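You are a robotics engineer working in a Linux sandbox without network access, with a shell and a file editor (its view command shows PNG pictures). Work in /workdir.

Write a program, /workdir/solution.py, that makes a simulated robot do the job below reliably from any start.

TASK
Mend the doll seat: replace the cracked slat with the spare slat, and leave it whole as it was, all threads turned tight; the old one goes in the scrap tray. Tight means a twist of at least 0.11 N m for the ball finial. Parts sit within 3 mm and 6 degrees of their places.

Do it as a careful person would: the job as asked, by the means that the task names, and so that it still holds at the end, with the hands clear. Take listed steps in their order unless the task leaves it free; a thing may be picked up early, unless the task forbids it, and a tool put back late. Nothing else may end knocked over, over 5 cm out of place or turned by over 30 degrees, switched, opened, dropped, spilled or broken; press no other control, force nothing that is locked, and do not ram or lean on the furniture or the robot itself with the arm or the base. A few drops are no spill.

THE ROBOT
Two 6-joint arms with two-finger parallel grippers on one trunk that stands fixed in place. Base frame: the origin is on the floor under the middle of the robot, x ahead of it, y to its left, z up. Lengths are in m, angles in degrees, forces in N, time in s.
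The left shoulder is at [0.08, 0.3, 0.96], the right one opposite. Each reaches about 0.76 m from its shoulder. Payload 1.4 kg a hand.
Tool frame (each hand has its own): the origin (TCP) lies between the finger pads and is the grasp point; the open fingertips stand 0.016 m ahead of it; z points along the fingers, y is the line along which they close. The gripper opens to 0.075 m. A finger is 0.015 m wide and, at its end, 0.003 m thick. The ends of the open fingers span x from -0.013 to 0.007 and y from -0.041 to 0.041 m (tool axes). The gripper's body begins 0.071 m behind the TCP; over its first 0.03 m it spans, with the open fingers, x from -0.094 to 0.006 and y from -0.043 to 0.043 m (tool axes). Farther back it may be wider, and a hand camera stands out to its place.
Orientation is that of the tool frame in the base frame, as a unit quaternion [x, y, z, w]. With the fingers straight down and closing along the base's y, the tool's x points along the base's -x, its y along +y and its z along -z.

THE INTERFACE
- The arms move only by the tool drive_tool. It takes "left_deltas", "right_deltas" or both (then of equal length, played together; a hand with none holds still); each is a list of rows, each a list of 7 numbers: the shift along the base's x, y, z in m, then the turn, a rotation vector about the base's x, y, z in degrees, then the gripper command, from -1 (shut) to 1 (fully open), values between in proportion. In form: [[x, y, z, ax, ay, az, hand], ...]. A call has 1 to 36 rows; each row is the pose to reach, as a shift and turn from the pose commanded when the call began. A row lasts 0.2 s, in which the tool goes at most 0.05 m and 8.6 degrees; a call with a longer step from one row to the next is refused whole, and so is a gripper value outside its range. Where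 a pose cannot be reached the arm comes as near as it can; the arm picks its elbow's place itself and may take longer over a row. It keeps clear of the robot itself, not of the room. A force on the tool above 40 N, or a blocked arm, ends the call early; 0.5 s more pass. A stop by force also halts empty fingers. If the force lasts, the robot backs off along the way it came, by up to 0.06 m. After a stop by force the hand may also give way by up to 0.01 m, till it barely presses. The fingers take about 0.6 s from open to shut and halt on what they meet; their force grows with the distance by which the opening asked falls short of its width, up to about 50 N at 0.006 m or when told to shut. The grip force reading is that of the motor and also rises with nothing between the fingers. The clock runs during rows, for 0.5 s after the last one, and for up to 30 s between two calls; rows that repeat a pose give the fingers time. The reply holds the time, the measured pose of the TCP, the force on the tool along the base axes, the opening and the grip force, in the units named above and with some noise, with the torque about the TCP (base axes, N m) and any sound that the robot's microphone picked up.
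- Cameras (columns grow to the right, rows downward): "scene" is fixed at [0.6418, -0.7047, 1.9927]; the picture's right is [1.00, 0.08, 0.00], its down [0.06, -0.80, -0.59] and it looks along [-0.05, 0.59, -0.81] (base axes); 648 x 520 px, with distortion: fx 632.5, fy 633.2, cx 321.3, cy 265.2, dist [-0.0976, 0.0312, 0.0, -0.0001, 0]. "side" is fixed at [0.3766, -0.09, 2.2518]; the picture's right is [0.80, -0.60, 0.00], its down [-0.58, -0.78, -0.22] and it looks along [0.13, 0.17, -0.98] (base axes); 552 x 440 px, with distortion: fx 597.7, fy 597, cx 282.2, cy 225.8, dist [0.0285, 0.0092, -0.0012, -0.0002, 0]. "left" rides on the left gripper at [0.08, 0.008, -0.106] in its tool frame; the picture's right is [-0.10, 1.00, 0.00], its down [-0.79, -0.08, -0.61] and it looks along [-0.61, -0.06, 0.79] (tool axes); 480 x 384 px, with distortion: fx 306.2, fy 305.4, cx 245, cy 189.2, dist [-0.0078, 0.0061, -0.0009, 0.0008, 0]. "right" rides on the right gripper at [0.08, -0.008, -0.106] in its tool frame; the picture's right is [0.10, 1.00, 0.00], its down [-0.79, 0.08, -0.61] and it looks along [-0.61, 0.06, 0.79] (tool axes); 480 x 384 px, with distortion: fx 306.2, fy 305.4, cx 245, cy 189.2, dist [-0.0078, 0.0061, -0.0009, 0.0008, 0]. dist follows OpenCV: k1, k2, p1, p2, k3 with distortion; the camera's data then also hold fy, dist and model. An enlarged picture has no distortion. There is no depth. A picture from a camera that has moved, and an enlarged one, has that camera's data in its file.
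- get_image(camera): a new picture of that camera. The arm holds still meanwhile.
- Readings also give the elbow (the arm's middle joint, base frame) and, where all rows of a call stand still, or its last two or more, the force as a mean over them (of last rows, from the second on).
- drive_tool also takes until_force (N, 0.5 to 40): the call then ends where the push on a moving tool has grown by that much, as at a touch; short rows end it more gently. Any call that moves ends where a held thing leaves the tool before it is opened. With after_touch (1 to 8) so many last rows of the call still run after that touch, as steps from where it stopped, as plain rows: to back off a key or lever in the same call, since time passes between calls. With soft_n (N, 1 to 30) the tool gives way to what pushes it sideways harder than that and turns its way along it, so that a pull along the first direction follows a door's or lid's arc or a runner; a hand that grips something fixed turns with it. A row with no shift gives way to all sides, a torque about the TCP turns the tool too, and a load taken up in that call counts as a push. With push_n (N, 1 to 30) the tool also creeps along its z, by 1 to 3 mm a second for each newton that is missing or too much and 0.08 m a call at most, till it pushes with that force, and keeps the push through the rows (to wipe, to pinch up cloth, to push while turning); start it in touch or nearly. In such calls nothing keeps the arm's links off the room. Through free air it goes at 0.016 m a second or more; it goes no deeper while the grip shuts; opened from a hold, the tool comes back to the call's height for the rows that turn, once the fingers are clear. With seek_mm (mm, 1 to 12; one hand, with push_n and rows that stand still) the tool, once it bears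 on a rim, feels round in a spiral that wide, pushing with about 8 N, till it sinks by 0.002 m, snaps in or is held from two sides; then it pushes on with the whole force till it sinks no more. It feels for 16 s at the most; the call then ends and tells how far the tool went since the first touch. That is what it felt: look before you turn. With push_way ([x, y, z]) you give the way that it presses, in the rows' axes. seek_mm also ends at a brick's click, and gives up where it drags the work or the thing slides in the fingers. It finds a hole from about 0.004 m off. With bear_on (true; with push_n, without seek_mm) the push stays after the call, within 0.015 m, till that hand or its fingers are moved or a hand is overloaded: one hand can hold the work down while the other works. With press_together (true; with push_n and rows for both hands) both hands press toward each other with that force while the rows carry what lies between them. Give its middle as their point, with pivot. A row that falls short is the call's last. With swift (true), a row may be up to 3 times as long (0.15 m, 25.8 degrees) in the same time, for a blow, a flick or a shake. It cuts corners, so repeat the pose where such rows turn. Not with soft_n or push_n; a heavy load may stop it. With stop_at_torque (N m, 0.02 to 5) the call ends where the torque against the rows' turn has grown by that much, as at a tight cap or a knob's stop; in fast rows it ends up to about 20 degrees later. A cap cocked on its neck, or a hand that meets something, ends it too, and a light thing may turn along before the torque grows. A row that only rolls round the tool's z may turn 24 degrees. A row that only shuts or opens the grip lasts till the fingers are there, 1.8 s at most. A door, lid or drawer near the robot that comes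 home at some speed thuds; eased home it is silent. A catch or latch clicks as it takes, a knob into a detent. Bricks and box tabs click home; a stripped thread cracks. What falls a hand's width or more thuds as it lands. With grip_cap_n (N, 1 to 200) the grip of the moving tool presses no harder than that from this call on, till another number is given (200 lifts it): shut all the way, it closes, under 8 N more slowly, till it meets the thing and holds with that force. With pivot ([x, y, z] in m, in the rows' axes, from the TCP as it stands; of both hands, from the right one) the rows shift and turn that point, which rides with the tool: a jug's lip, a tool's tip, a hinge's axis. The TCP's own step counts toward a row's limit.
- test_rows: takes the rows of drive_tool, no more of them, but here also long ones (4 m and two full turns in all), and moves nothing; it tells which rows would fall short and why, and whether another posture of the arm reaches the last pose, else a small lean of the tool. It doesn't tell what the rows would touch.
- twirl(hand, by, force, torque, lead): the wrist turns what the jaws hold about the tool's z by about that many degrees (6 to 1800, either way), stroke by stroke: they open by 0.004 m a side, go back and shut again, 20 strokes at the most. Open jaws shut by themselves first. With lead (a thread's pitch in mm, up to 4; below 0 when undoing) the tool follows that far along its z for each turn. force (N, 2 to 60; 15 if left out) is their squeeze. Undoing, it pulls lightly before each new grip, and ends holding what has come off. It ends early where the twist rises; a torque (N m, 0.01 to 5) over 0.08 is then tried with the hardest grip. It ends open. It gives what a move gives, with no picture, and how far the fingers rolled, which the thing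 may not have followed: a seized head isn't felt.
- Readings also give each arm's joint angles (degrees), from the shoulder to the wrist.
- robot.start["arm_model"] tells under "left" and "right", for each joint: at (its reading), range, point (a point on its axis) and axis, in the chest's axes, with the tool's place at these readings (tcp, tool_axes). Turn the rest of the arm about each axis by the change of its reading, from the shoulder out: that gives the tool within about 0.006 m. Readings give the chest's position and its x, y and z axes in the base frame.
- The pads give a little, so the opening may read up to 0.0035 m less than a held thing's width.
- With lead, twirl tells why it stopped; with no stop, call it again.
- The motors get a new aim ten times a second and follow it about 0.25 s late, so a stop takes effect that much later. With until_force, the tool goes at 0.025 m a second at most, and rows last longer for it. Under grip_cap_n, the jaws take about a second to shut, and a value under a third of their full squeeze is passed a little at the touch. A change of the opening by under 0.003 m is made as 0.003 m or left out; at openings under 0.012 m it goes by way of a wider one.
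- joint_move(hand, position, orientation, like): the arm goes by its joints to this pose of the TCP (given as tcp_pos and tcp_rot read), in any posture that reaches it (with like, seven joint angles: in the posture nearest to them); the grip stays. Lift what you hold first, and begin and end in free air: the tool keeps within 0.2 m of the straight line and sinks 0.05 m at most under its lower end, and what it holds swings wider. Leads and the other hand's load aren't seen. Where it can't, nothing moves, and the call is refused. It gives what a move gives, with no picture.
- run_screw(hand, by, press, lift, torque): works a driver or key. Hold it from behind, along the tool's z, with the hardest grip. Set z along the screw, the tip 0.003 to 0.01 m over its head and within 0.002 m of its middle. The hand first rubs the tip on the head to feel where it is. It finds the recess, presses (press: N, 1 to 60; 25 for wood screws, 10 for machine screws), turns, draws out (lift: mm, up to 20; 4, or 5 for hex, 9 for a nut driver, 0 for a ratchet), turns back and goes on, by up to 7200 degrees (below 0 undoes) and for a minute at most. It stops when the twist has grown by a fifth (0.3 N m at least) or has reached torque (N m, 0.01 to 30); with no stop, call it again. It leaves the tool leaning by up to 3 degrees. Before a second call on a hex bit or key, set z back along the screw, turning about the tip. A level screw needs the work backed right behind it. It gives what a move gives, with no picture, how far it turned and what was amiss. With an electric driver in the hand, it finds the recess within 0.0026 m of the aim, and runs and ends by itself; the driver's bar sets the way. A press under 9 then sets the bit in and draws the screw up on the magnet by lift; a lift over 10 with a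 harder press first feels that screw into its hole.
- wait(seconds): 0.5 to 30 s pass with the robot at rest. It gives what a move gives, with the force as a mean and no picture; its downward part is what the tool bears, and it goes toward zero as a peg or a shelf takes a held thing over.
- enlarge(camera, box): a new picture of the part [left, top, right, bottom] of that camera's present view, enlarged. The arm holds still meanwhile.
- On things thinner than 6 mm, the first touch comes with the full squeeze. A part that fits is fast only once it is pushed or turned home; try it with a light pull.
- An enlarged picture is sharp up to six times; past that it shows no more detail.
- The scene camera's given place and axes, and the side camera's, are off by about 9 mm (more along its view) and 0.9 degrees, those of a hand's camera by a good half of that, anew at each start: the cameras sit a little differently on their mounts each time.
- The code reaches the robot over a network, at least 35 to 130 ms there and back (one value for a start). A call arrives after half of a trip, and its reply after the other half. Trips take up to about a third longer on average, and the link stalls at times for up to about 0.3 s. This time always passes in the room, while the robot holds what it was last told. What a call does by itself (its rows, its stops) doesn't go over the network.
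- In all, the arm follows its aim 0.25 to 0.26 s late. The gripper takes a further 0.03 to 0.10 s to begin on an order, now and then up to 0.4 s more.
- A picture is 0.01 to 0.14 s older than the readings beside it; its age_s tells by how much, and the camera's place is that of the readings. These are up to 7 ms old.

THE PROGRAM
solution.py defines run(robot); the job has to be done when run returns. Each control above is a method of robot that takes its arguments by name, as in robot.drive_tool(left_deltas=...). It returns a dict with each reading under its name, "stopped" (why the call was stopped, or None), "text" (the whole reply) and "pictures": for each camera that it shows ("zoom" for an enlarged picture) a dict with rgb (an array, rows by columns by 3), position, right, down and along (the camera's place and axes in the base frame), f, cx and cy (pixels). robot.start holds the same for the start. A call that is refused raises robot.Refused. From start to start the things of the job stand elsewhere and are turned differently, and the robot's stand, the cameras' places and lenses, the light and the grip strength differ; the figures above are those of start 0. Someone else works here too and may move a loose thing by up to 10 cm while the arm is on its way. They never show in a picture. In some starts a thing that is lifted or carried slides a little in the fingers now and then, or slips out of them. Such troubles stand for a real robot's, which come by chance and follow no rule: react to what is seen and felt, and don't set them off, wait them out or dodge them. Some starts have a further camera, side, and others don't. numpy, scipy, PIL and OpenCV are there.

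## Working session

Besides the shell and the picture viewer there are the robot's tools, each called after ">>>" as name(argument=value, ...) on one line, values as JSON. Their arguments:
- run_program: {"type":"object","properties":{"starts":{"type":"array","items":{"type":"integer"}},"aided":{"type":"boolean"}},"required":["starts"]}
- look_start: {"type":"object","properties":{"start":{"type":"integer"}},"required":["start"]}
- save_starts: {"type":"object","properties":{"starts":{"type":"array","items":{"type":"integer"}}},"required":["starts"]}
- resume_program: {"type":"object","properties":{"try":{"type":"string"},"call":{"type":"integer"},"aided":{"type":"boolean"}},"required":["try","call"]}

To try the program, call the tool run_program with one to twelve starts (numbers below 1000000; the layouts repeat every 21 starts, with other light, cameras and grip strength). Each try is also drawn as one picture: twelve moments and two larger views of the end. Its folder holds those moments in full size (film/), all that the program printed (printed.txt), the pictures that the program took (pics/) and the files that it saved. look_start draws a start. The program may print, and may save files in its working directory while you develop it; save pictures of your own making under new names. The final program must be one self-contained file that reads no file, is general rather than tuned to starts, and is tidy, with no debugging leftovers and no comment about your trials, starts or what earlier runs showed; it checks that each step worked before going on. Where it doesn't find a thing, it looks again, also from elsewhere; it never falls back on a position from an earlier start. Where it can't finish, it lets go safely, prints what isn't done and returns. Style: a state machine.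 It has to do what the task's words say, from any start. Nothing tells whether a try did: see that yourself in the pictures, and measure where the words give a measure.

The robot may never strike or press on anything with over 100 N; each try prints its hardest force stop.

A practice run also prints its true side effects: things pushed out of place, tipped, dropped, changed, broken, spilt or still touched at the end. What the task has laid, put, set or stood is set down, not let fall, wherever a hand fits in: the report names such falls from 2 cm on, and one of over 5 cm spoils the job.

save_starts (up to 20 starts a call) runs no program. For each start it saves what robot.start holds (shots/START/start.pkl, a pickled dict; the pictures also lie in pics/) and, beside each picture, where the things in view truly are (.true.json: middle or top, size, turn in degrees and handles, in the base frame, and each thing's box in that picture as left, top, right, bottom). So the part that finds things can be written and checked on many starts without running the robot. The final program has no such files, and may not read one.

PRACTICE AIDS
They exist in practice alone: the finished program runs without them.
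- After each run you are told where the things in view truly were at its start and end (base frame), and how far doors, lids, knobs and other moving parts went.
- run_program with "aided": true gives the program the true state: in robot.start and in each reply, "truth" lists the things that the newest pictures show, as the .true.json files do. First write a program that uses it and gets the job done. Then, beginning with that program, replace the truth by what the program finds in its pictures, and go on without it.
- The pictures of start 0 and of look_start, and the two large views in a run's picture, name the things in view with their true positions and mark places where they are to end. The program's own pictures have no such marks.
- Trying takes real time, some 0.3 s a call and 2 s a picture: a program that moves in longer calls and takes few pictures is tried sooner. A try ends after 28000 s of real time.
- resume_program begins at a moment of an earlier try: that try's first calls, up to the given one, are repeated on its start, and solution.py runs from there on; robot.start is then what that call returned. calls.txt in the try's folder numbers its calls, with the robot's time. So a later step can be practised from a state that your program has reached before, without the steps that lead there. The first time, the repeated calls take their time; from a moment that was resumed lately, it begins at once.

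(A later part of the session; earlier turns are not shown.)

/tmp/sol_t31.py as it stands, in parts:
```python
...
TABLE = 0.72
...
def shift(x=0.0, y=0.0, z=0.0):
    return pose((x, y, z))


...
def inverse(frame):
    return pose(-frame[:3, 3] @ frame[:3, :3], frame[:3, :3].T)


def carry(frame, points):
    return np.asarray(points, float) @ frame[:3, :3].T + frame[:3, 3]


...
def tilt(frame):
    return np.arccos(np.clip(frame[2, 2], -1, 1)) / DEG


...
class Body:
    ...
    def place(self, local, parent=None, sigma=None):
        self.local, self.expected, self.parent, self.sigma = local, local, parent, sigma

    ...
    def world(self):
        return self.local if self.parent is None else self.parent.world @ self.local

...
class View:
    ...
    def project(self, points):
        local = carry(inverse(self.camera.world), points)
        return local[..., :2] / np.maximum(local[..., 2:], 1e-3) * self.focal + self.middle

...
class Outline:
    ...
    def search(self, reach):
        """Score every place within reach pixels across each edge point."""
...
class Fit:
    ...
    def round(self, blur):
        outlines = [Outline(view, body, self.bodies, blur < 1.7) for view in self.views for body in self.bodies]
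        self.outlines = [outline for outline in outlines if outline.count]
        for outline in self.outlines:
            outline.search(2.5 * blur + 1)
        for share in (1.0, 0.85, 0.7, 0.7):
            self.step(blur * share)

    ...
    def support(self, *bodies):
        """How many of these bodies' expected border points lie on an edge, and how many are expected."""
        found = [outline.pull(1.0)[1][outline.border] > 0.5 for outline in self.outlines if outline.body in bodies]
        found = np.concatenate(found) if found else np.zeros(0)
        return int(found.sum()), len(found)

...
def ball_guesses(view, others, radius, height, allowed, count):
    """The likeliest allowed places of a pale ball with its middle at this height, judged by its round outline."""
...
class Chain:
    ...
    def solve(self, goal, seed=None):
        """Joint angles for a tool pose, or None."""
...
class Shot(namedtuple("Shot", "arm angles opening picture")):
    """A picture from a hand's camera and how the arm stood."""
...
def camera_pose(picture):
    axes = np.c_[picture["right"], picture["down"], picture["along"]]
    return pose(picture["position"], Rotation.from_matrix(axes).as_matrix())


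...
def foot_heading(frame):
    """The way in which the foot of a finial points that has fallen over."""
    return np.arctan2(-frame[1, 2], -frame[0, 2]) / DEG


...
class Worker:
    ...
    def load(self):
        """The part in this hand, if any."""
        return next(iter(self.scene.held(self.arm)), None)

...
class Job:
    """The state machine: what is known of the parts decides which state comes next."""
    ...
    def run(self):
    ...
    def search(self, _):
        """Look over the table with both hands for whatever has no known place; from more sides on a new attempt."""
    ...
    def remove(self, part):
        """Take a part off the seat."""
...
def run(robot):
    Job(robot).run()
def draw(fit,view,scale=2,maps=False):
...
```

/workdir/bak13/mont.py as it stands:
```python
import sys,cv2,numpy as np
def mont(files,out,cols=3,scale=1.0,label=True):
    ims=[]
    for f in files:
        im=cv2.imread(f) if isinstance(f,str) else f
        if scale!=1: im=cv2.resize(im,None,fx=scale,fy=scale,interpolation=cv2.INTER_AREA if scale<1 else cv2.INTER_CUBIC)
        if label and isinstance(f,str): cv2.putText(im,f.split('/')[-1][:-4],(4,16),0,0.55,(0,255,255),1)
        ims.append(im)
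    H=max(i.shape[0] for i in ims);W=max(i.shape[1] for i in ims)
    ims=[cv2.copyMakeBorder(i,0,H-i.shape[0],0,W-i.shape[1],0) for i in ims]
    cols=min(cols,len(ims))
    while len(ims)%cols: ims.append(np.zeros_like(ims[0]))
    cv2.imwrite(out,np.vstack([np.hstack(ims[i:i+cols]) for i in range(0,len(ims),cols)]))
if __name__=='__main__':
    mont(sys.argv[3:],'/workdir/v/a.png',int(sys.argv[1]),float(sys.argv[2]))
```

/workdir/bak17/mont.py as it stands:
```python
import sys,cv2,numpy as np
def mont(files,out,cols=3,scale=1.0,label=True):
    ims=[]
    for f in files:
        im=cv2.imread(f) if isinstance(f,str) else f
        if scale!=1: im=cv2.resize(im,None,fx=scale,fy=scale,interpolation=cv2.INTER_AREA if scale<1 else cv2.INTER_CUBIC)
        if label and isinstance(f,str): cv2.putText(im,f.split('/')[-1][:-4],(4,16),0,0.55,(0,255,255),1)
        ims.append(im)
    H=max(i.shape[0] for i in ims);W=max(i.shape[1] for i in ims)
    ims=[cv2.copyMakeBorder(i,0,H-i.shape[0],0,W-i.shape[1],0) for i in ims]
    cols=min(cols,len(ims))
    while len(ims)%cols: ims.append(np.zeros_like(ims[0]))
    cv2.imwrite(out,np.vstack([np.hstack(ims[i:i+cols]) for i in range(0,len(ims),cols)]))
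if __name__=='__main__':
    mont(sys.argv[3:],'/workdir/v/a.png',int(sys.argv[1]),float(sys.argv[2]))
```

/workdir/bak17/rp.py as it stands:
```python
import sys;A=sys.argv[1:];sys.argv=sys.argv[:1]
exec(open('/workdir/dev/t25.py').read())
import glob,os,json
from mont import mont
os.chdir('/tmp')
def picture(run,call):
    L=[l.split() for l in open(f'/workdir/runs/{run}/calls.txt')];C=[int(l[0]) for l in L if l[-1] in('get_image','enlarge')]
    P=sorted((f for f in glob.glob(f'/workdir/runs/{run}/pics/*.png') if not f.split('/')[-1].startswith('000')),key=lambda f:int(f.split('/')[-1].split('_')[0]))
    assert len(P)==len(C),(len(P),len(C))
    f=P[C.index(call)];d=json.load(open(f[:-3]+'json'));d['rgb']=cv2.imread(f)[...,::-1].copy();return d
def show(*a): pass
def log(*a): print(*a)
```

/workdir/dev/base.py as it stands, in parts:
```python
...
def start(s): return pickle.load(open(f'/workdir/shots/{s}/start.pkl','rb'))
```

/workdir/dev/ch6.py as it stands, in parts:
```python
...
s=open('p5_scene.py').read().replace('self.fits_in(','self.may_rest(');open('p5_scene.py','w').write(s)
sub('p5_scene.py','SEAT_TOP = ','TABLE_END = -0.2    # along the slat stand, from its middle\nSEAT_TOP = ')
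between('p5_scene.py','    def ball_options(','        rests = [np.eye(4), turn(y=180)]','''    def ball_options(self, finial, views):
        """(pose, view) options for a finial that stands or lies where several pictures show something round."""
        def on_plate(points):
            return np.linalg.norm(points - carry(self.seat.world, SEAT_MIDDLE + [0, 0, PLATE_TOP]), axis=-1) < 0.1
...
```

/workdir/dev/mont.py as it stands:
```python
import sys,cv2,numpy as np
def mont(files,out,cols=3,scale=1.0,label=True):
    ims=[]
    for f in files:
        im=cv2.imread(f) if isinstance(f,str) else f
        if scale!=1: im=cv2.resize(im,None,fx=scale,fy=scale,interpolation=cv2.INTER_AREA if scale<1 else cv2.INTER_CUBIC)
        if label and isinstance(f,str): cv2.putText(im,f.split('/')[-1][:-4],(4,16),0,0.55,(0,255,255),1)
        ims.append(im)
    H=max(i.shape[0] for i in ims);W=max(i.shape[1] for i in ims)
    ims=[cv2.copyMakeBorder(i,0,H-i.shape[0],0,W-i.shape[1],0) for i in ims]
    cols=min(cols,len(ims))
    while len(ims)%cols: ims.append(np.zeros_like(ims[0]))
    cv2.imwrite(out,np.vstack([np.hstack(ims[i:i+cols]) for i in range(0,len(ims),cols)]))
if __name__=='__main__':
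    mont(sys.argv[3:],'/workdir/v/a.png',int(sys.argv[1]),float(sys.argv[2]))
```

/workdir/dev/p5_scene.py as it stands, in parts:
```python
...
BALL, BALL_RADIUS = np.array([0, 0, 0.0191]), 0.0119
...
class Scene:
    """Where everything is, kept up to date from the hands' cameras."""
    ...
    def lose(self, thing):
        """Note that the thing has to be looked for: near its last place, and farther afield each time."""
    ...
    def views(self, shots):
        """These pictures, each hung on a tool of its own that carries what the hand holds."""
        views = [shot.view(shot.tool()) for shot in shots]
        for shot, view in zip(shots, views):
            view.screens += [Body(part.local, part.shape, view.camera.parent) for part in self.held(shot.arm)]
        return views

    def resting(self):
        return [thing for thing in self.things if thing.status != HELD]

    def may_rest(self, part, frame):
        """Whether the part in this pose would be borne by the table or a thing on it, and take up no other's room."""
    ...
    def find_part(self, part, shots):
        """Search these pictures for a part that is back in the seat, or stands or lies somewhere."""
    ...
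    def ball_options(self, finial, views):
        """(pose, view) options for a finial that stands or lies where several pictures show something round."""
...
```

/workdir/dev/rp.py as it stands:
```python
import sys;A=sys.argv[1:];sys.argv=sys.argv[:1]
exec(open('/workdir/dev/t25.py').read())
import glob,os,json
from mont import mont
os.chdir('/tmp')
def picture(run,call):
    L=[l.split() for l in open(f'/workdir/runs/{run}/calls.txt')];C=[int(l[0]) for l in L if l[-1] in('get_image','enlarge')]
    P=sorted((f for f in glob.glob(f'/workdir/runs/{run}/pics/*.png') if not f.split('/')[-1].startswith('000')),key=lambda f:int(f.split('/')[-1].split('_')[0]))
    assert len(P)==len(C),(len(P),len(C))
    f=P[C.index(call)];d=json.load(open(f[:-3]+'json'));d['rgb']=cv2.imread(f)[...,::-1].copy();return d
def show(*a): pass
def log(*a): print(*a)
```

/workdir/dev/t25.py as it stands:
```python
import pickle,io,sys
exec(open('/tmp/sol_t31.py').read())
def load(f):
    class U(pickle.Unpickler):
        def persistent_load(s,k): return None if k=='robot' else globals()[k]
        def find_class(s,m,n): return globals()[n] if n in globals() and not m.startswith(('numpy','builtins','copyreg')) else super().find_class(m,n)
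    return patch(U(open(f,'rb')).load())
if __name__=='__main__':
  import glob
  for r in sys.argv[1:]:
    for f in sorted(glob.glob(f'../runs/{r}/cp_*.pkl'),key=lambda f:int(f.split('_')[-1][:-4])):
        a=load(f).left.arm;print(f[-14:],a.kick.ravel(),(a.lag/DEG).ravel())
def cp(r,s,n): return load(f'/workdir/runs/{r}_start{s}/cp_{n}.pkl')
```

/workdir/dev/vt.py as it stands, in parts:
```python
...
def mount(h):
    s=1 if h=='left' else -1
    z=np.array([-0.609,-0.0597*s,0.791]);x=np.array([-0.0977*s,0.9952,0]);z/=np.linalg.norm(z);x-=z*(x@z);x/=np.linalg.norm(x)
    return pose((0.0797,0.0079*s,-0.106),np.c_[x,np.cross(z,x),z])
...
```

View /workdir/v/a.png

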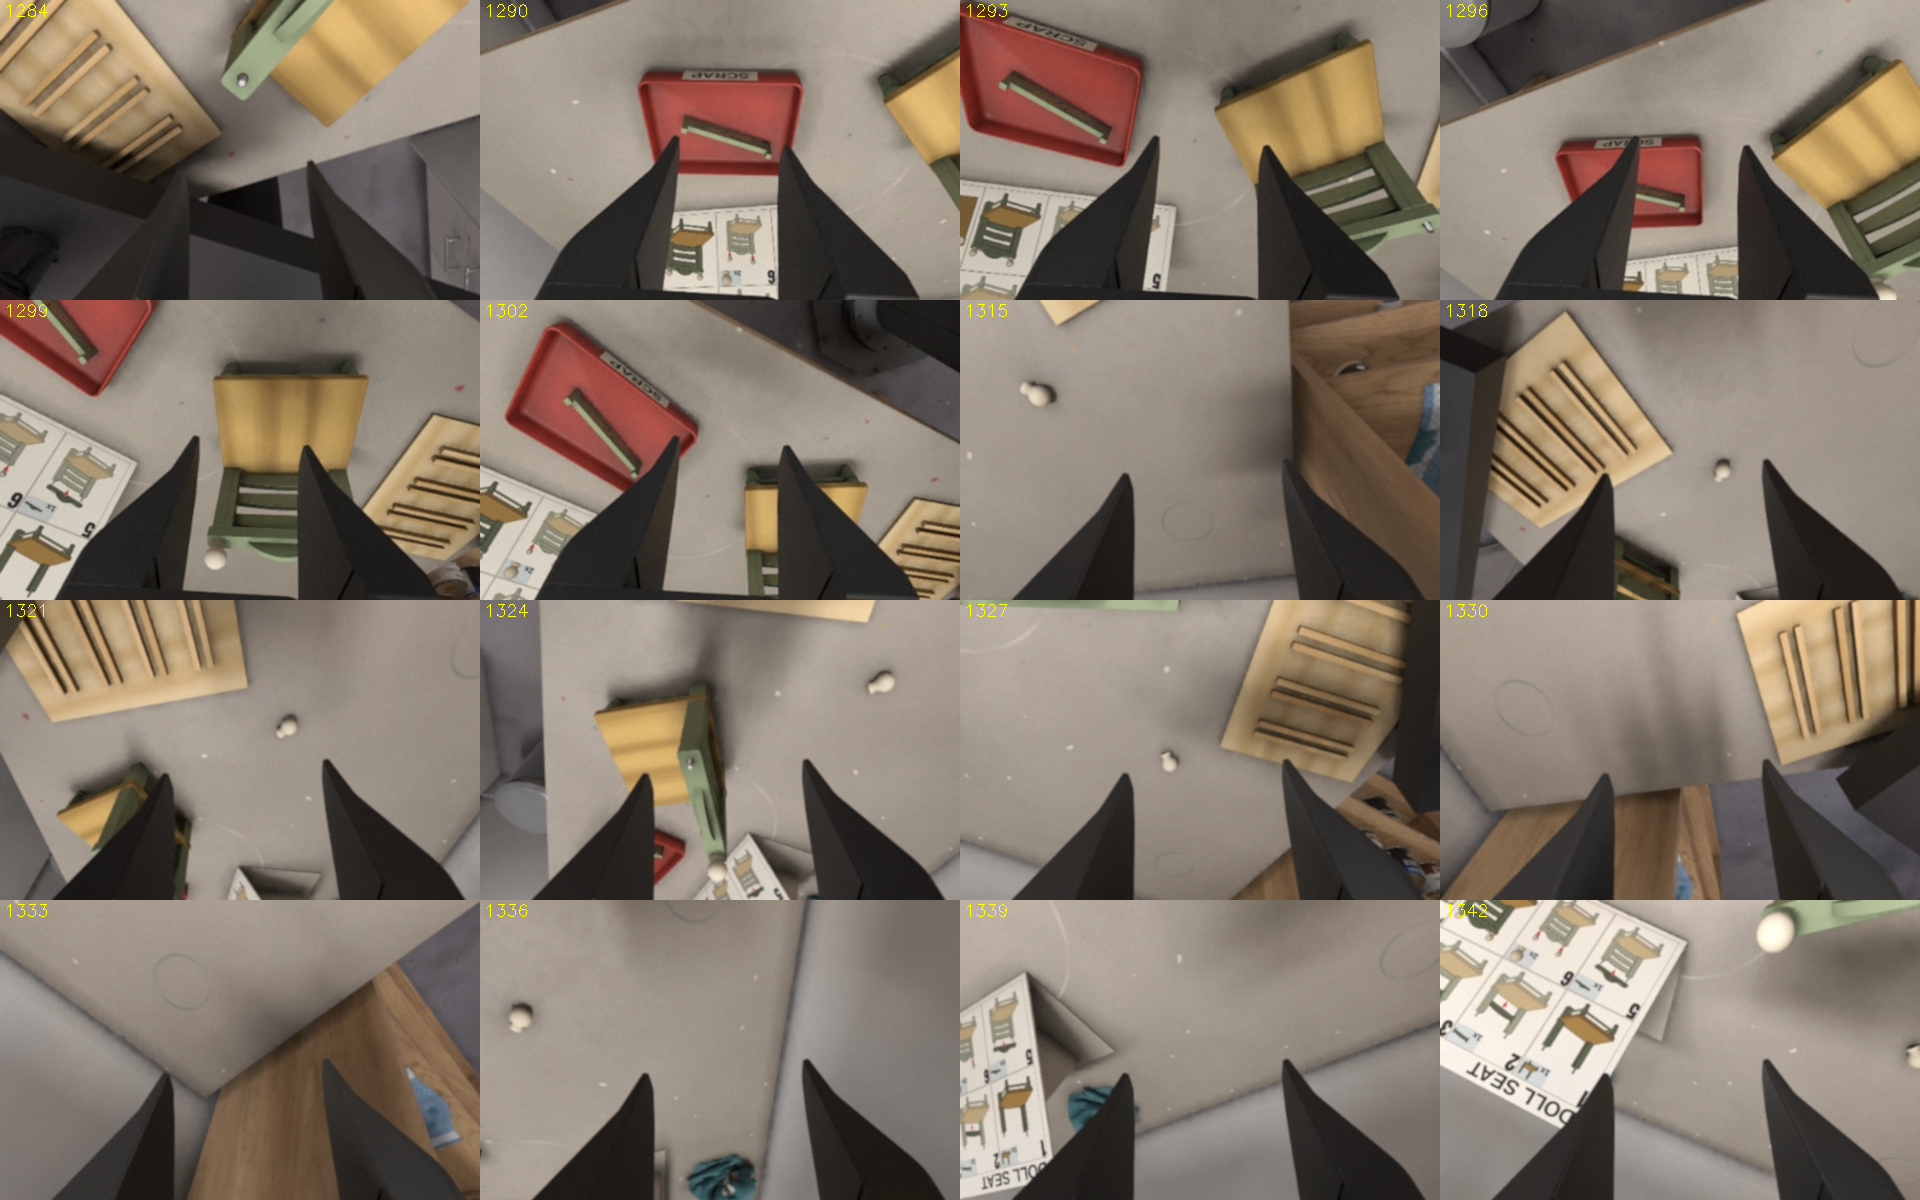

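```bash
cd /workdir/dev; sed -n 1,260p p4_arm.py
```

```text
# ---------------------------------------------------------------- the arms

JOINTS = [0, 1, 3, 4, 5, 6]
STIFFNESS = np.array([80.0, 80.0, 80.0, 10.0, 10.0, 10.0])
PLAY = np.array([0.2, 0.03, 0.08, 0.0, 0.13, 0.06]) * DEG
USUAL_LAG = np.array([[0.4, 1.25, 0.85, 1.15, 1.05, 1.0], [-0.35, -1.65, -1.3, -1.2, -1.0, -1.05]]) * DEG
TOUCH = 2.5     # the push, in N, beyond what it takes to get the shoulder moving
FULL_OPENING = 0.075
FINGERTIP = np.array([0.0062, 0.0015, 0.0155])


class Trouble(Exception):
    """A step did not work out."""


class Chain:
    """An arm's kinematics, from the model that the robot gives."""

    def __init__(self, start, side):
        model, chest = start["arm_model"][side], np.array(start["chest position"])
        self.zero = np.radians(model["at"])[JOINTS]
        self.limits = np.radians(model["range"])[JOINTS]
        self.points = np.array(model["point"])[JOINTS] + chest
        axes = np.array(model["axis"])[JOINTS]
        self.axes = axes / np.linalg.norm(axes, axis=1, keepdims=True)
        self.tip = pose(np.array(model["tcp"]) + chest,
                        Rotation.from_matrix(np.array(model["tool_axes"]).T).as_matrix())

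    def forward(self, angles):
        """The tool's pose and its Jacobian."""
        frame, axes, points = np.eye(4), [], []
        for axis, point, angle in zip(self.axes, self.points, angles - self.zero):
            axes.append(frame[:3, :3] @ axis)
            points.append(carry(frame, point))
            spin = rotation(axis * angle)
            frame = frame @ pose(point - spin @ point, spin)
        frame = frame @ self.tip
        return frame, np.vstack([np.cross(axes, frame[:3, 3] - np.array(points)).T, np.transpose(axes)])

    def solve(self, goal, seed=None):
        """Joint angles for a tool pose, or None."""
        if seed is None:
            seed = self.zero.copy()
            out = goal[:3, 3] - self.points[0]
            swing = np.arctan2(out[1], out[0])
            seed[0] = swing * self.axes[0, 2]
            seed[5] = wrap(heading(goal) + 180 - swing / DEG) * DEG * np.sign(self.axes[5, 2])
        angles = seed.copy()
        for _ in range(30):
            frame, jacobian = self.forward(angles)
            miss = gap(frame, goal)
            if np.linalg.norm(miss) < 1e-6:
                return angles
            step = np.linalg.solve(jacobian.T @ jacobian + 1e-6 * np.eye(6), jacobian.T @ miss)
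            angles = angles + step * min(1, 0.4 / np.abs(step).max())
        return None

    def room(self, angles):
        """Degrees left to the nearest joint limit."""
        if angles is None:
            return -90.0
        return np.minimum(angles - self.limits[:, 0], self.limits[:, 1] - angles).min() / DEG


class Link:
    """The robot and its latest readings."""

    def __init__(self, robot):
        self.robot, self.readings = robot, robot.start

    def call(self, name, **arguments):
        try:
            reply = getattr(self.robot, name)(**arguments)
        except self.robot.Refused as refusal:
            raise Trouble(f"{name} was refused: {refusal}") from refusal
        if "left_tcp_pos" in reply:
            self.readings = reply
        return reply

    def picture(self, camera, box=None):
        if box is None:
            return self.robot.get_image(camera=camera)["pictures"][camera]
        return self.robot.enlarge(camera=camera, box=[int(round(v)) for v in box])["pictures"]["zoom"]


class Arm:
    """Moves one hand by its true pose: allows for the joints' friction and for what its camera saw of their error."""

    def __init__(self, link, side):
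        self.link, self.side = link, side
        self.chain = Chain(link.robot.start, side)
        self.error, self.offset, self.slack = np.zeros(6), np.zeros(3), np.zeros(6)
        self.usual = self.error, self.offset
        tie = np.block([[np.eye(6), np.zeros((6, 3))], [-self.chain.forward(self.chain.zero)[1][:3], np.eye(3)]])
        self.likely_errors = tie * np.r_[np.array([1, 1, 1.5, 3, 2.5, 2.5]) * DEG, np.full(3, 6 * MM)]
        self.doubt = self.likely_errors @ self.likely_errors.T
        self.seen_at = self.motors()
        self.lag = USUAL_LAG.copy()
        self.aim = self.motors()
        self.grip = 1.0
        picture = link.robot.start["pictures"][side]
        self.mount = inverse(self.chain.forward(self.aim)[0]) @ camera_pose(picture)
        self.neutral, self.calibrated = None, False
        self.body = Body(self.tool)
        self.kick = np.full((2, 6), 1.3)

    def reading(self, name):
        return self.link.readings[f"{self.side}_{name}"]

    @property
    def opening(self):
        return self.reading("opening")

    def motors(self):
        """The motors' angles, refined by the finer reading of the tool's pose."""
        angles = np.radians(self.reading("joint angles"))[JOINTS]
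        frame, jacobian = self.chain.forward(angles)
        read = pose(self.reading("tcp_pos"), Rotation.from_quat(self.reading("tcp_rot")).as_matrix())
        trust = np.repeat([1 / 1e-4, 1 / 6e-4], 3)
        system = np.vstack([jacobian * trust[:, None], np.eye(6) / 5e-4])
        return angles + np.linalg.lstsq(system, np.r_[gap(frame, read) * trust, np.zeros(6)], rcond=None)[0]

    def joints(self):
        return self.motors() + self.slack

    def forward(self, angles):
        """The tool's true pose and its Jacobian."""
        frame, jacobian = self.chain.forward(angles + self.error)
        return shift(*self.offset) @ frame, jacobian

    @property
    def tool(self):
        return self.forward(self.joints())[0]

    def jacobian(self, point):
        """How each joint shifts and turns a thing at this point that goes with the hand."""
        frame, jacobian = self.forward(self.joints())
        jacobian[:3] += np.cross(jacobian[3:].T, point - frame[:3, 3]).T
        return jacobian

    def believe(self, tool, angles):
        """Take this as the tool's true pose at these angles, and share the surprise out among the arm's errors."""
        travel = min(1.0, np.abs(angles - self.seen_at).max() / (30 * DEG)) + 0.02
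        self.doubt += travel * np.diag(np.r_[np.full(6, 0.25 * DEG), np.full(3, 2.5 * MM)] ** 2)
        self.seen_at = angles
        for _ in range(3):
            frame, jacobian = self.forward(angles)
            effect = np.c_[jacobian, np.eye(6, 3)]
            gain = self.doubt @ effect.T @ np.linalg.inv(effect @ self.doubt @ effect.T + 1e-9 * np.eye(6))
            change = gain @ gap(frame, tool)
            self.error, self.offset = self.error + change[:6], self.offset + change[6:]
        self.doubt -= gain @ effect @ self.doubt

    def forget(self, share):
        """Draw the arm's errors back toward those that hold all over the table."""
        self.error = self.error + share * (self.usual[0] - self.error)
        self.offset = self.offset + share * (self.usual[1] - self.offset)

    def sees(self, tool, point):
        """Whether the camera shows this point ahead of the fingers with the tool at this pose."""
        right, down, along = carry(inverse(tool @ self.mount), point)
        return abs(right) < 0.7 * along and -0.55 * along < down < 0.3 * along

    def uncertainty(self):
        """How far off the tool may be before a look."""
        return spread(4, 4, 4, 1, 1, 1) + np.repeat([0, np.sqrt(np.trace(self.doubt[3:6, 3:6]) / 3)], 3)

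    def angles_for(self, tool, seed=None):
        angles = self.chain.solve(shift(*-self.offset) @ tool, None if seed is None else seed + self.error)
        return None if angles is None else angles - self.error

    def room(self, tool):
        """Degrees left to the nearest joint limit with the tool at this pose."""
        return self.chain.room(self.angles_for(tool))

    def ease(self, tool, bend=35):
        """The same, if the elbow is to keep this much of a bend: an arm that is stretched out has no reach to spare."""
        angles = self.angles_for(tool)
        return min(self.chain.room(angles), 0 if angles is None else angles[2] / DEG - bend)

    def send(self, aims, **options):
        """Play a list of motor aims, split into rows and calls that the robot accepts."""
        aims = [np.clip(aim, self.chain.limits[:, 0] + 0.2 * DEG, self.chain.limits[:, 1] - 0.2 * DEG) for aim in aims]
        rows, last = [], self.aim
        for aim in aims:
            step = gap(self.chain.forward(last)[0], self.chain.forward(aim)[0])
            count = int(max(np.linalg.norm(step[:3]) / 0.04, np.linalg.norm(step[3:]) / (7.8 * DEG))) + 1
            rows += [last + (aim - last) * (i + 1) / count for i in range(count)]
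            last = aim
        while rows:
            batch, rows = rows[:36], rows[36:]
            begin = self.chain.forward(self.aim)[0]
            steps = [gap(begin, self.chain.forward(aim)[0]) for aim in batch]
            deltas = [[*map(float, step[:3]), *map(float, step[3:] / DEG), float(self.grip)] for step in steps]
            reply = self.link.call("drive_tool", **{f"{self.side}_deltas": deltas}, **options)
            self.aim = batch[-1]
            stopped = reply["stopped"] or next((reply[key] for key in reply if "out of reach" in key), None)
            if stopped:
                self.anchor()
                return stopped
        return None

    def anchor(self):
        """Make the commanded pose a known one again."""
        self.aim = self.motors()
        frame = self.chain.forward(self.aim)[0]
        try:
            self.link.call("joint_move", hand=self.side, position=frame[:3, 3].tolist(),
                           orientation=Rotation.from_matrix(frame[:3, :3]).as_quat().tolist(),
                           like=list(self.reading("joint angles")))
        except Trouble as trouble:
            print(trouble)

    def follow(self, path, rest=1, **options):
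        """Take the motors through these angles, each aimed ahead by its friction."""
        last, ahead = self.joints(), self.aim - self.joints()
        way, run, aims = np.zeros(6), np.zeros(6), []
        mark = last.copy()
        for index, angles in enumerate(path):
            coming = path[min(index + 2, len(path) - 1)] - mark
            now = np.where(np.abs(coming) > 0.12 * DEG, np.sign(coming), way)
            run = np.where(now == way, run, 0) + np.abs(angles - last)
            way = now
            mark = np.where(way * (angles - mark) > 0, angles, mark)
            ahead = np.where(way > 0, self.lag[0] + PLAY, np.where(way < 0, self.lag[1] - PLAY, ahead))
            if not aims and np.abs(last + ahead - self.aim).max() > 0.5 * DEG:
                aims.append(0.2 * self.aim + 0.8 * (last + ahead))
            aims.append(np.where(way == 0, self.aim, angles + ahead))
            last = angles
        stopped = self.send(aims + aims[-1:] * rest, **options)
        self.slack = np.where(way == 0, self.slack, -way * PLAY)
        if not stopped:
            seen = self.aim - self.motors()
            for row, sign in enumerate((1, -1)):
                usable = (way == sign) & (run > 0.6 * DEG) & (np.abs(seen / USUAL_LAG[row] - 1) < 0.7)
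                self.lag[row, usable] += 0.35 * (seen - self.lag[row])[usable]
        return stopped

    def bear(self, path, force, ease):
        """Go on from the first of these angles through the others while exerting a force; ease takes it off again."""
        middle, half = self.lag.mean(0), (self.lag[0] - self.lag[1]) / 2
        aims = []
        for angles, motion in zip(path, np.gradient(path, axis=0)):
            load = force @ self.chain.forward(angles)[1][:3] / STIFFNESS
            way = np.clip(motion / (0.05 * DEG) + np.clip(load / half, -1, 1), -1, 1)
            aims.append(angles + middle + way * half + load)
        stopped = self.send(aims + aims[-1:] + [path[-1] + middle] * ease)
        if stopped:
            raise Trouble(f"the {self.side} arm was stopped: {stopped}")

    def plan(self, goals, speed, angles=None, turn_speed=38.0):
        """Motor angles, one set for each row, along straight lines through these tool poses."""
        angles, path = self.joints() if angles is None else angles, []
        frame = self.forward(angles)[0]
        for goal in goals:
            step = gap(frame, goal)
            seconds = max(np.linalg.norm(step[:3]) / speed, np.linalg.norm(step[3:]) / DEG / turn_speed)
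            count = max(1, int(np.ceil(seconds / 0.2)))
```

>>> save_starts(starts=[93,95])

```text
shots/93: start.pkl, pics/000_scene.true.json, pics/000_right.true.json, pics/000_left.true.json, pics/000_side.true.json
shots/95: start.pkl, pics/000_scene.true.json, pics/000_right.true.json, pics/000_left.true.json, pics/000_side.true.json
```

```bash
cd /workdir/dev; sed -n 260,405p p4_arm.py; python3 -c "
import json,glob;f=sorted(glob.glob('/workdir/runs/074_start93/pics/*left.json'))[5];print(json.load(open(f)))"
```

```text
            count = max(1, int(np.ceil(seconds / 0.2)))
            parts = list(np.arange(1, count + 1) / count)
            if count > 2 and goal is goals[-1]:
                parts.insert(-1, 1 - 0.3 / count)
            for part in parts:
                angles = self.angles_for(moved(frame, step * part), angles)
                if self.chain.room(angles) < -1.0:
                    raise Trouble(f"the {self.side} arm cannot reach {moved(frame, step * part)[:3, 3].round(3)}")
                path.append(angles)
            frame = goal
        return path

    def go(self, path, **options):
        stopped = self.follow(path, **options)
        if stopped:
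            raise Trouble(f"the {self.side} arm was stopped: {stopped}")

    def move(self, *goals, speed=0.1, **options):
        self.go(self.plan(goals, speed), **options)

    def nudge(self, change):
        """Step the motors by a fraction of their friction's width, with pulses of one row."""
        goal, middle, half = self.motors() + change, self.lag.mean(0), (self.lag[0] - self.lag[1]) / 2
        for _ in range(6):
            before = self.motors()
            left = np.where(change != 0, goal - before, 0)
            active = np.abs(left) > 0.035 * DEG
            if not active.any():
                break
            which = (left[active] < 0).astype(int), np.nonzero(active)[0]
            pulse, strength = np.zeros(6), self.kick[which] + 1.6 * np.sqrt(np.abs(left[active]) / DEG)
            pulse[active] = (np.sign(left) * half)[active] * strength
            self.send([np.where(active, before, goal) + middle + pulse, goal + middle])
            share = (self.motors() - before)[active] / left[active]
            self.kick[which] = np.clip(self.kick[which] + 0.2 * np.clip(0.8 - share, -1.5, 1), 0.5, 2.4)

    def sink(self, depth, push=np.zeros(6)):
        """Lower the tool by the shoulder alone, so that no other joint breaks loose but those that push it aside."""
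        angles, half = self.motors(), (self.lag[0] - self.lag[1]) / 2
        change = -depth / self.chain.forward(angles)[1][2, 1]
        parts = np.array([0, 0] * bool(push.any()) + [0, 0.35, 0.7, 1, 1])
        aims = np.tile(angles + self.lag.mean(0) + push + half * np.clip(push / (0.2 * DEG), -1, 1), (len(parts), 1))
        aims[:, 1] = angles[1] + self.lag[int(change < 0), 1] + change * parts
        self.send(aims)

    def touch_down(self, reach=0.045):
        """Lower the hand, by this much at the most, till it or what it holds rests on something."""
        lever = abs(self.forward(self.joints())[1][2, 1])
        stride = lever * (self.lag[0, 1] / 2 + TOUCH * lever / STIFFNESS[1])
        heights, shortfall = [self.tool[2, 3]], 0.0
        while heights[0] - heights[-1] < reach:
            self.sink(stride + shortfall)
            heights.append(self.tool[2, 3])
            sunk = heights[-2] - heights[-1]
            note("sink", round(sunk * 1e3, 1), "of", round(stride * 1e3, 1))  # dev
            if len(heights) == 2 and sunk < min(0.65 * stride, 4 * MM):
                shortfall = stride - max(sunk, 0.0)     # the shoulder's friction may be higher than was reckoned
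            elif sunk < 0.3 * stride:
                return self.relax()
        raise Trouble(f"the {self.side} hand finds nothing to rest on")

    def relax(self):
        """Stop pressing on whatever the hand bears against."""
        self.send([self.motors() + self.lag.mean(0)] * 2)

    def permits(self, tools):
        """Whether the robot would let the hand go through these poses, with room for the joints' lag."""
        begin = self.chain.forward(self.aim)[0]
        solved = [self.angles_for(tool) for tool in tools]
        if min(map(self.chain.room, solved)) < 2:
            return False
        steps = [gap(begin, shift(-0.005, 0, -0.008) @ self.chain.forward(angles)[0]) for angles in solved]
        deltas = [[*map(float, step[:3]), *map(float, step[3:] / DEG), float(self.grip)] for step in steps]
        return "fall short" not in self.link.call("test_rows", **{f"{self.side}_deltas": deltas})["text"]

    def set_opening(self, width, **options):
        self.grip = float(np.clip(2 * width / FULL_OPENING - 1, -1, 1))
        self.send([self.aim] * 2, **options)

    def close(self, force):
        self.grip = -1.0
        self.send([self.aim] * 3, grip_cap_n=float(force))
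        return self.opening

    def shoot(self, box=None):
        return Shot(self, self.joints(), self.opening, self.link.picture(self.side, box))

    def calibrate(self, shots):
        """Find where the camera sits on the hand from the two open fingertips, if both show clearly."""
        views = [shot.view(Body(np.eye(4))) for shot in shots]
        brightest = np.max([view.rgb for view in views], axis=(0, 3))
        half, rays = np.mean([shot.opening for shot in shots]) / 2 + FINGERTIP[1], []
        for side in (-1, 1):
            tip = find_tip(brightest, views[0].project([FINGERTIP[0], side * half, FINGERTIP[2]]))
            if tip is None:
                return
            rays.append(views[0].rays(tip)[0])
        reach = np.linalg.lstsq(np.c_[-rays[0], rays[1]], [0, 2 * half, 0], rcond=None)[0]
        place = FINGERTIP * [1, 0, 1] - (reach[0] * rays[0] + reach[1] * rays[1]) / 2
        if np.linalg.norm(place - self.mount[:3, 3]) < 0.02:
            self.mount[:3, 3], self.neutral = place, np.median([view.neutral for view in views], axis=0)
            self.calibrated = True


class Shot(namedtuple("Shot", "arm angles opening picture")):
    """A picture from a hand's camera and how the arm stood."""

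    def tool(self):
        return Body(self.arm.forward(self.angles)[0], sigma=self.arm.uncertainty())

    def view(self, tool):
        """The picture, hung on a body that stands for the tool."""
        screens = hand_pieces(tool, self.opening) + [Body(np.eye(4), TRUNK)]
        return View(self.picture, Body(self.arm.mount, parent=tool), self.arm.neutral, screens)


def hand_pieces(tool, opening):
    fingers = [Body(shift(y=side * opening / 2), FINGERS[side], tool) for side in (-1, 1)]
    return fingers + [Body(np.eye(4), PALM, tool)]


def hand_bodies(frame, opening):
    """A whole hand with its tool at this pose; the first body stands for the tool."""
    tool = Body(frame, WRIST)
    return [tool, *hand_pieces(tool, opening)]


def camera_pose(picture):
    axes = np.c_[picture["right"], picture["down"], picture["along"]]
    return pose(picture["position"], Rotation.from_matrix(axes).as_matrix())


def find_tip(brightness, near, reach=36):
    """The top of the dark finger that enters a window of the picture from below."""
    u, v = np.round(near).astype(int) - reach
    window = cv2.resize(brightness[v:v + 2 * reach, u:u + 2 * reach], None, fx=4, fy=4, interpolation=cv2.INTER_CUBIC)
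    dark, bright = np.percentile(window[-20:], 8), np.median(window[:60])
    labels = cv2.connectedComponents((window < (dark + bright) / 2).astype(np.uint8))[1]
    counts = np.bincount(labels[-1])[1:]
    if bright < 1.5 * dark or not counts.any():
        return None
    rows, columns = np.nonzero(labels == counts.argmax() + 1)
    top = rows.min()
    if top < 8:
        return None
    return np.array([(columns[rows < top + 5].mean() + 0.5) / 4 - 0.5 + u, top / 4 - 0.5 + v])
{'position': [0.326, 0.1462, 1.1239], 'right': [-0.9636, 0.2674, 0.0023], 'down': [0.2119, 0.7579, 0.6171], 'along': [0.1632, 0.5951, -0.7869], 'f': 306.2, 'cx': 245.0, 'cy': 189.2, 'fy': 305.4, 'dist': [-0.0078, 0.0061, -0.0009, 0.0008, 0], 'model': 'radial', 'age_s': 0.028}
```

```bash
cd /workdir/dev; cat > rc.py <<'E'
exec(open('/workdir/dev/rp.py').read())
class Fake:
    class Refused(Exception): pass
    def __init__(s,n): s.start=pickle.load(open(f'/workdir/shots/{n}/start.pkl','rb'))
def dumpshots(*a): pass
def note(*a): print(*a)
class Clean:
    def __init__(s,run):
        s.run=run;s.j=Job(Fake(run.split('t')[-1]));s.m={w.arm.side:w.arm.mount.copy() for w in (s.j.left,s.j.right)}
        L=[l.split() for l in open(f'/workdir/runs/{run}/calls.txt')];s.C=[int(l[0]) for l in L if l[-1] in('get_image','enlarge')]
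        s.P=sorted((f for f in glob.glob(f'/workdir/runs/{run}/pics/*.png') if not f.split('/')[-1].startswith('000')),key=lambda f:int(f.split('/')[-1].split('_')[0]))
    def shots(s,lo,hi,opening=.075):
        out=[]
        for n,f in zip(s.C,s.P):
            if lo<=n<=hi and 'zoom' not in f:
                side='left' if 'left' in f else 'right';arm=getattr(s.j,side).arm
                d=json.load(open(f[:-3]+'json'));d['rgb']=cv2.imread(f)[...,::-1].copy()
                out.append(Shot(arm,arm.chain.solve(camera_pose(d)@inverse(s.m[side])),opening,d))
        return out
    def first(s):
        S=s.shots(0,38);j=s.j
        for w in (j.left,j.right): w.tour=lambda v,w=w:[x for x in S if x.arm is w.arm];w.rest=lambda:None
        j.search(None)
E
cat > t82.py <<'E'
exec(open('/workdir/dev/rc.py').read())
c=Clean('074_start93');c.first();sc=c.j.scene;sc.spare.known=False;sc.parts.remove(sc.spare)
f=sc.finials[0];f.place(sc.stand.world@shift(.18,.19));sc.lose(f)
S=c.shots(1315,1348);V=sc.views(S)
for v in V: print([(round(g[0],2),(g[1]*1e3).round()) for g in ball_guesses(v,sc.resting(),BALL_RADIUS,TABLE+.0045+BALL_RADIUS,f.may_be_at,2)])
O=sc.ball_options(f,V);print([( (carry(o[0],BALL)*1e3).round(),V.index(o[1])) for o in O[::14]])
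bf=Scene.best_fit
keep=[]
def spy(trials,bodies,target,enough=2.0,rate=None,lead=0.0):
    def wrap_(t):
        def g():
            fit=t();print(fit.support(*target),len(fit.views),(carry(f.world,BALL)*1e3).round(),round(tilt(f.world)),round(foot_heading(f.world)),sc.may_rest(f,f.world))
            keep.append([cv2.getRectSubPix(draw(fit,v,4,0),(200,200),tuple(map(float,v.project(carry(f.world,BALL))*4))) for v in fit.views][:6]);return fit
        return g
    return bf([wrap_(t) for t in trials[:14]],bodies,target,enough,rate,lead)
Scene.best_fit=staticmethod(spy);Scene.find_in_seat=lambda *a:False
print(sc.find_part(f,S))
mont(sum([k+[k[0]*0]*(6-len(k)) for k in keep[2:10]],[]),'/workdir/v/a.png',12)
E
python3 t82.py
```

```text
find slat stand 84 109 1 [215. 301. 720.] 0 -32
find seat 130 176 1 [416. 105. 720.] 0 -10
find scrap tray 69 75 1 [ 629. -154.  720.] 0 -61
adjust 16 18.8
adjust 16 18.3
find spare slat 105 119 6 [198. 275. 729.] 1 149
[(0.31, array([460., 383., 736.])), (0.06, array([363., 380., 736.]))]
[(0.49, array([283., 306., 736.])), (0.46, array([284., 375., 736.]))]
[(0.32, array([279., 306., 736.])), (0.28, array([463., 374., 736.]))]
[(0.3, array([457., 367., 736.])), (0.05, array([343., 310., 736.]))]
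[(0.32, array([278., 360., 736.])), (0.29, array([304., 344., 736.]))]
[(0.38, array([280., 307., 736.])), (0.36, array([309., 359., 736.]))]
[(0.01, array([435., 565., 736.])), (0.01, array([401., 545., 736.]))]
[(0.29, array([464., 378., 736.])), (0.04, array([472., 402., 736.]))]
[(0.03, array([529., 441., 736.])), (0.02, array([545., 406., 736.]))]
[(0.1, array([467., 349., 736.])), (0.07, array([486., 179., 736.]))]
[(-1.0, array([175., -37., 736.])), (-1.0, array([175., -37., 736.]))]
[(0.35, array([271., 356., 736.])), (0.24, array([293., 343., 736.]))]
[(array([283., 306., 736.]), 1), (array([278., 379., 736.]), 5), (array([306., 361., 736.]), 1)]
(18, 29) 5 [280. 296. 736.] 3 64 False
(42, 73) 5 [278. 297. 731.] 170 38 False
(33, 54) 5 [280. 298. 738.] 76 171 False
(32, 56) 5 [281. 298. 739.] 76 -133 False
(29, 50) 5 [280. 298. 738.] 75 -93 False
(19, 30) 4 [277. 299. 735.] 77 -42 False
(31, 55) 4 [276. 298. 739.] 79 3 False
(13, 29) 5 [278. 291. 732.] 81 46 False
(21, 37) 5 [272. 295. 736.] 76 91 False
(28, 40) 5 [276. 299. 736.] 78 142 False
(29, 42) 5 [280. 293. 732.] 130 164 False
(18, 28) 5 [278. 300. 728.] 134 -90 False
(20, 41) 5 [271. 299. 730.] 128 -1 False
(47, 84) 5 [284. 293. 740.] 137 100 False
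find right finial 18 29 5 [281. 297. 717.] 3 0
False
```

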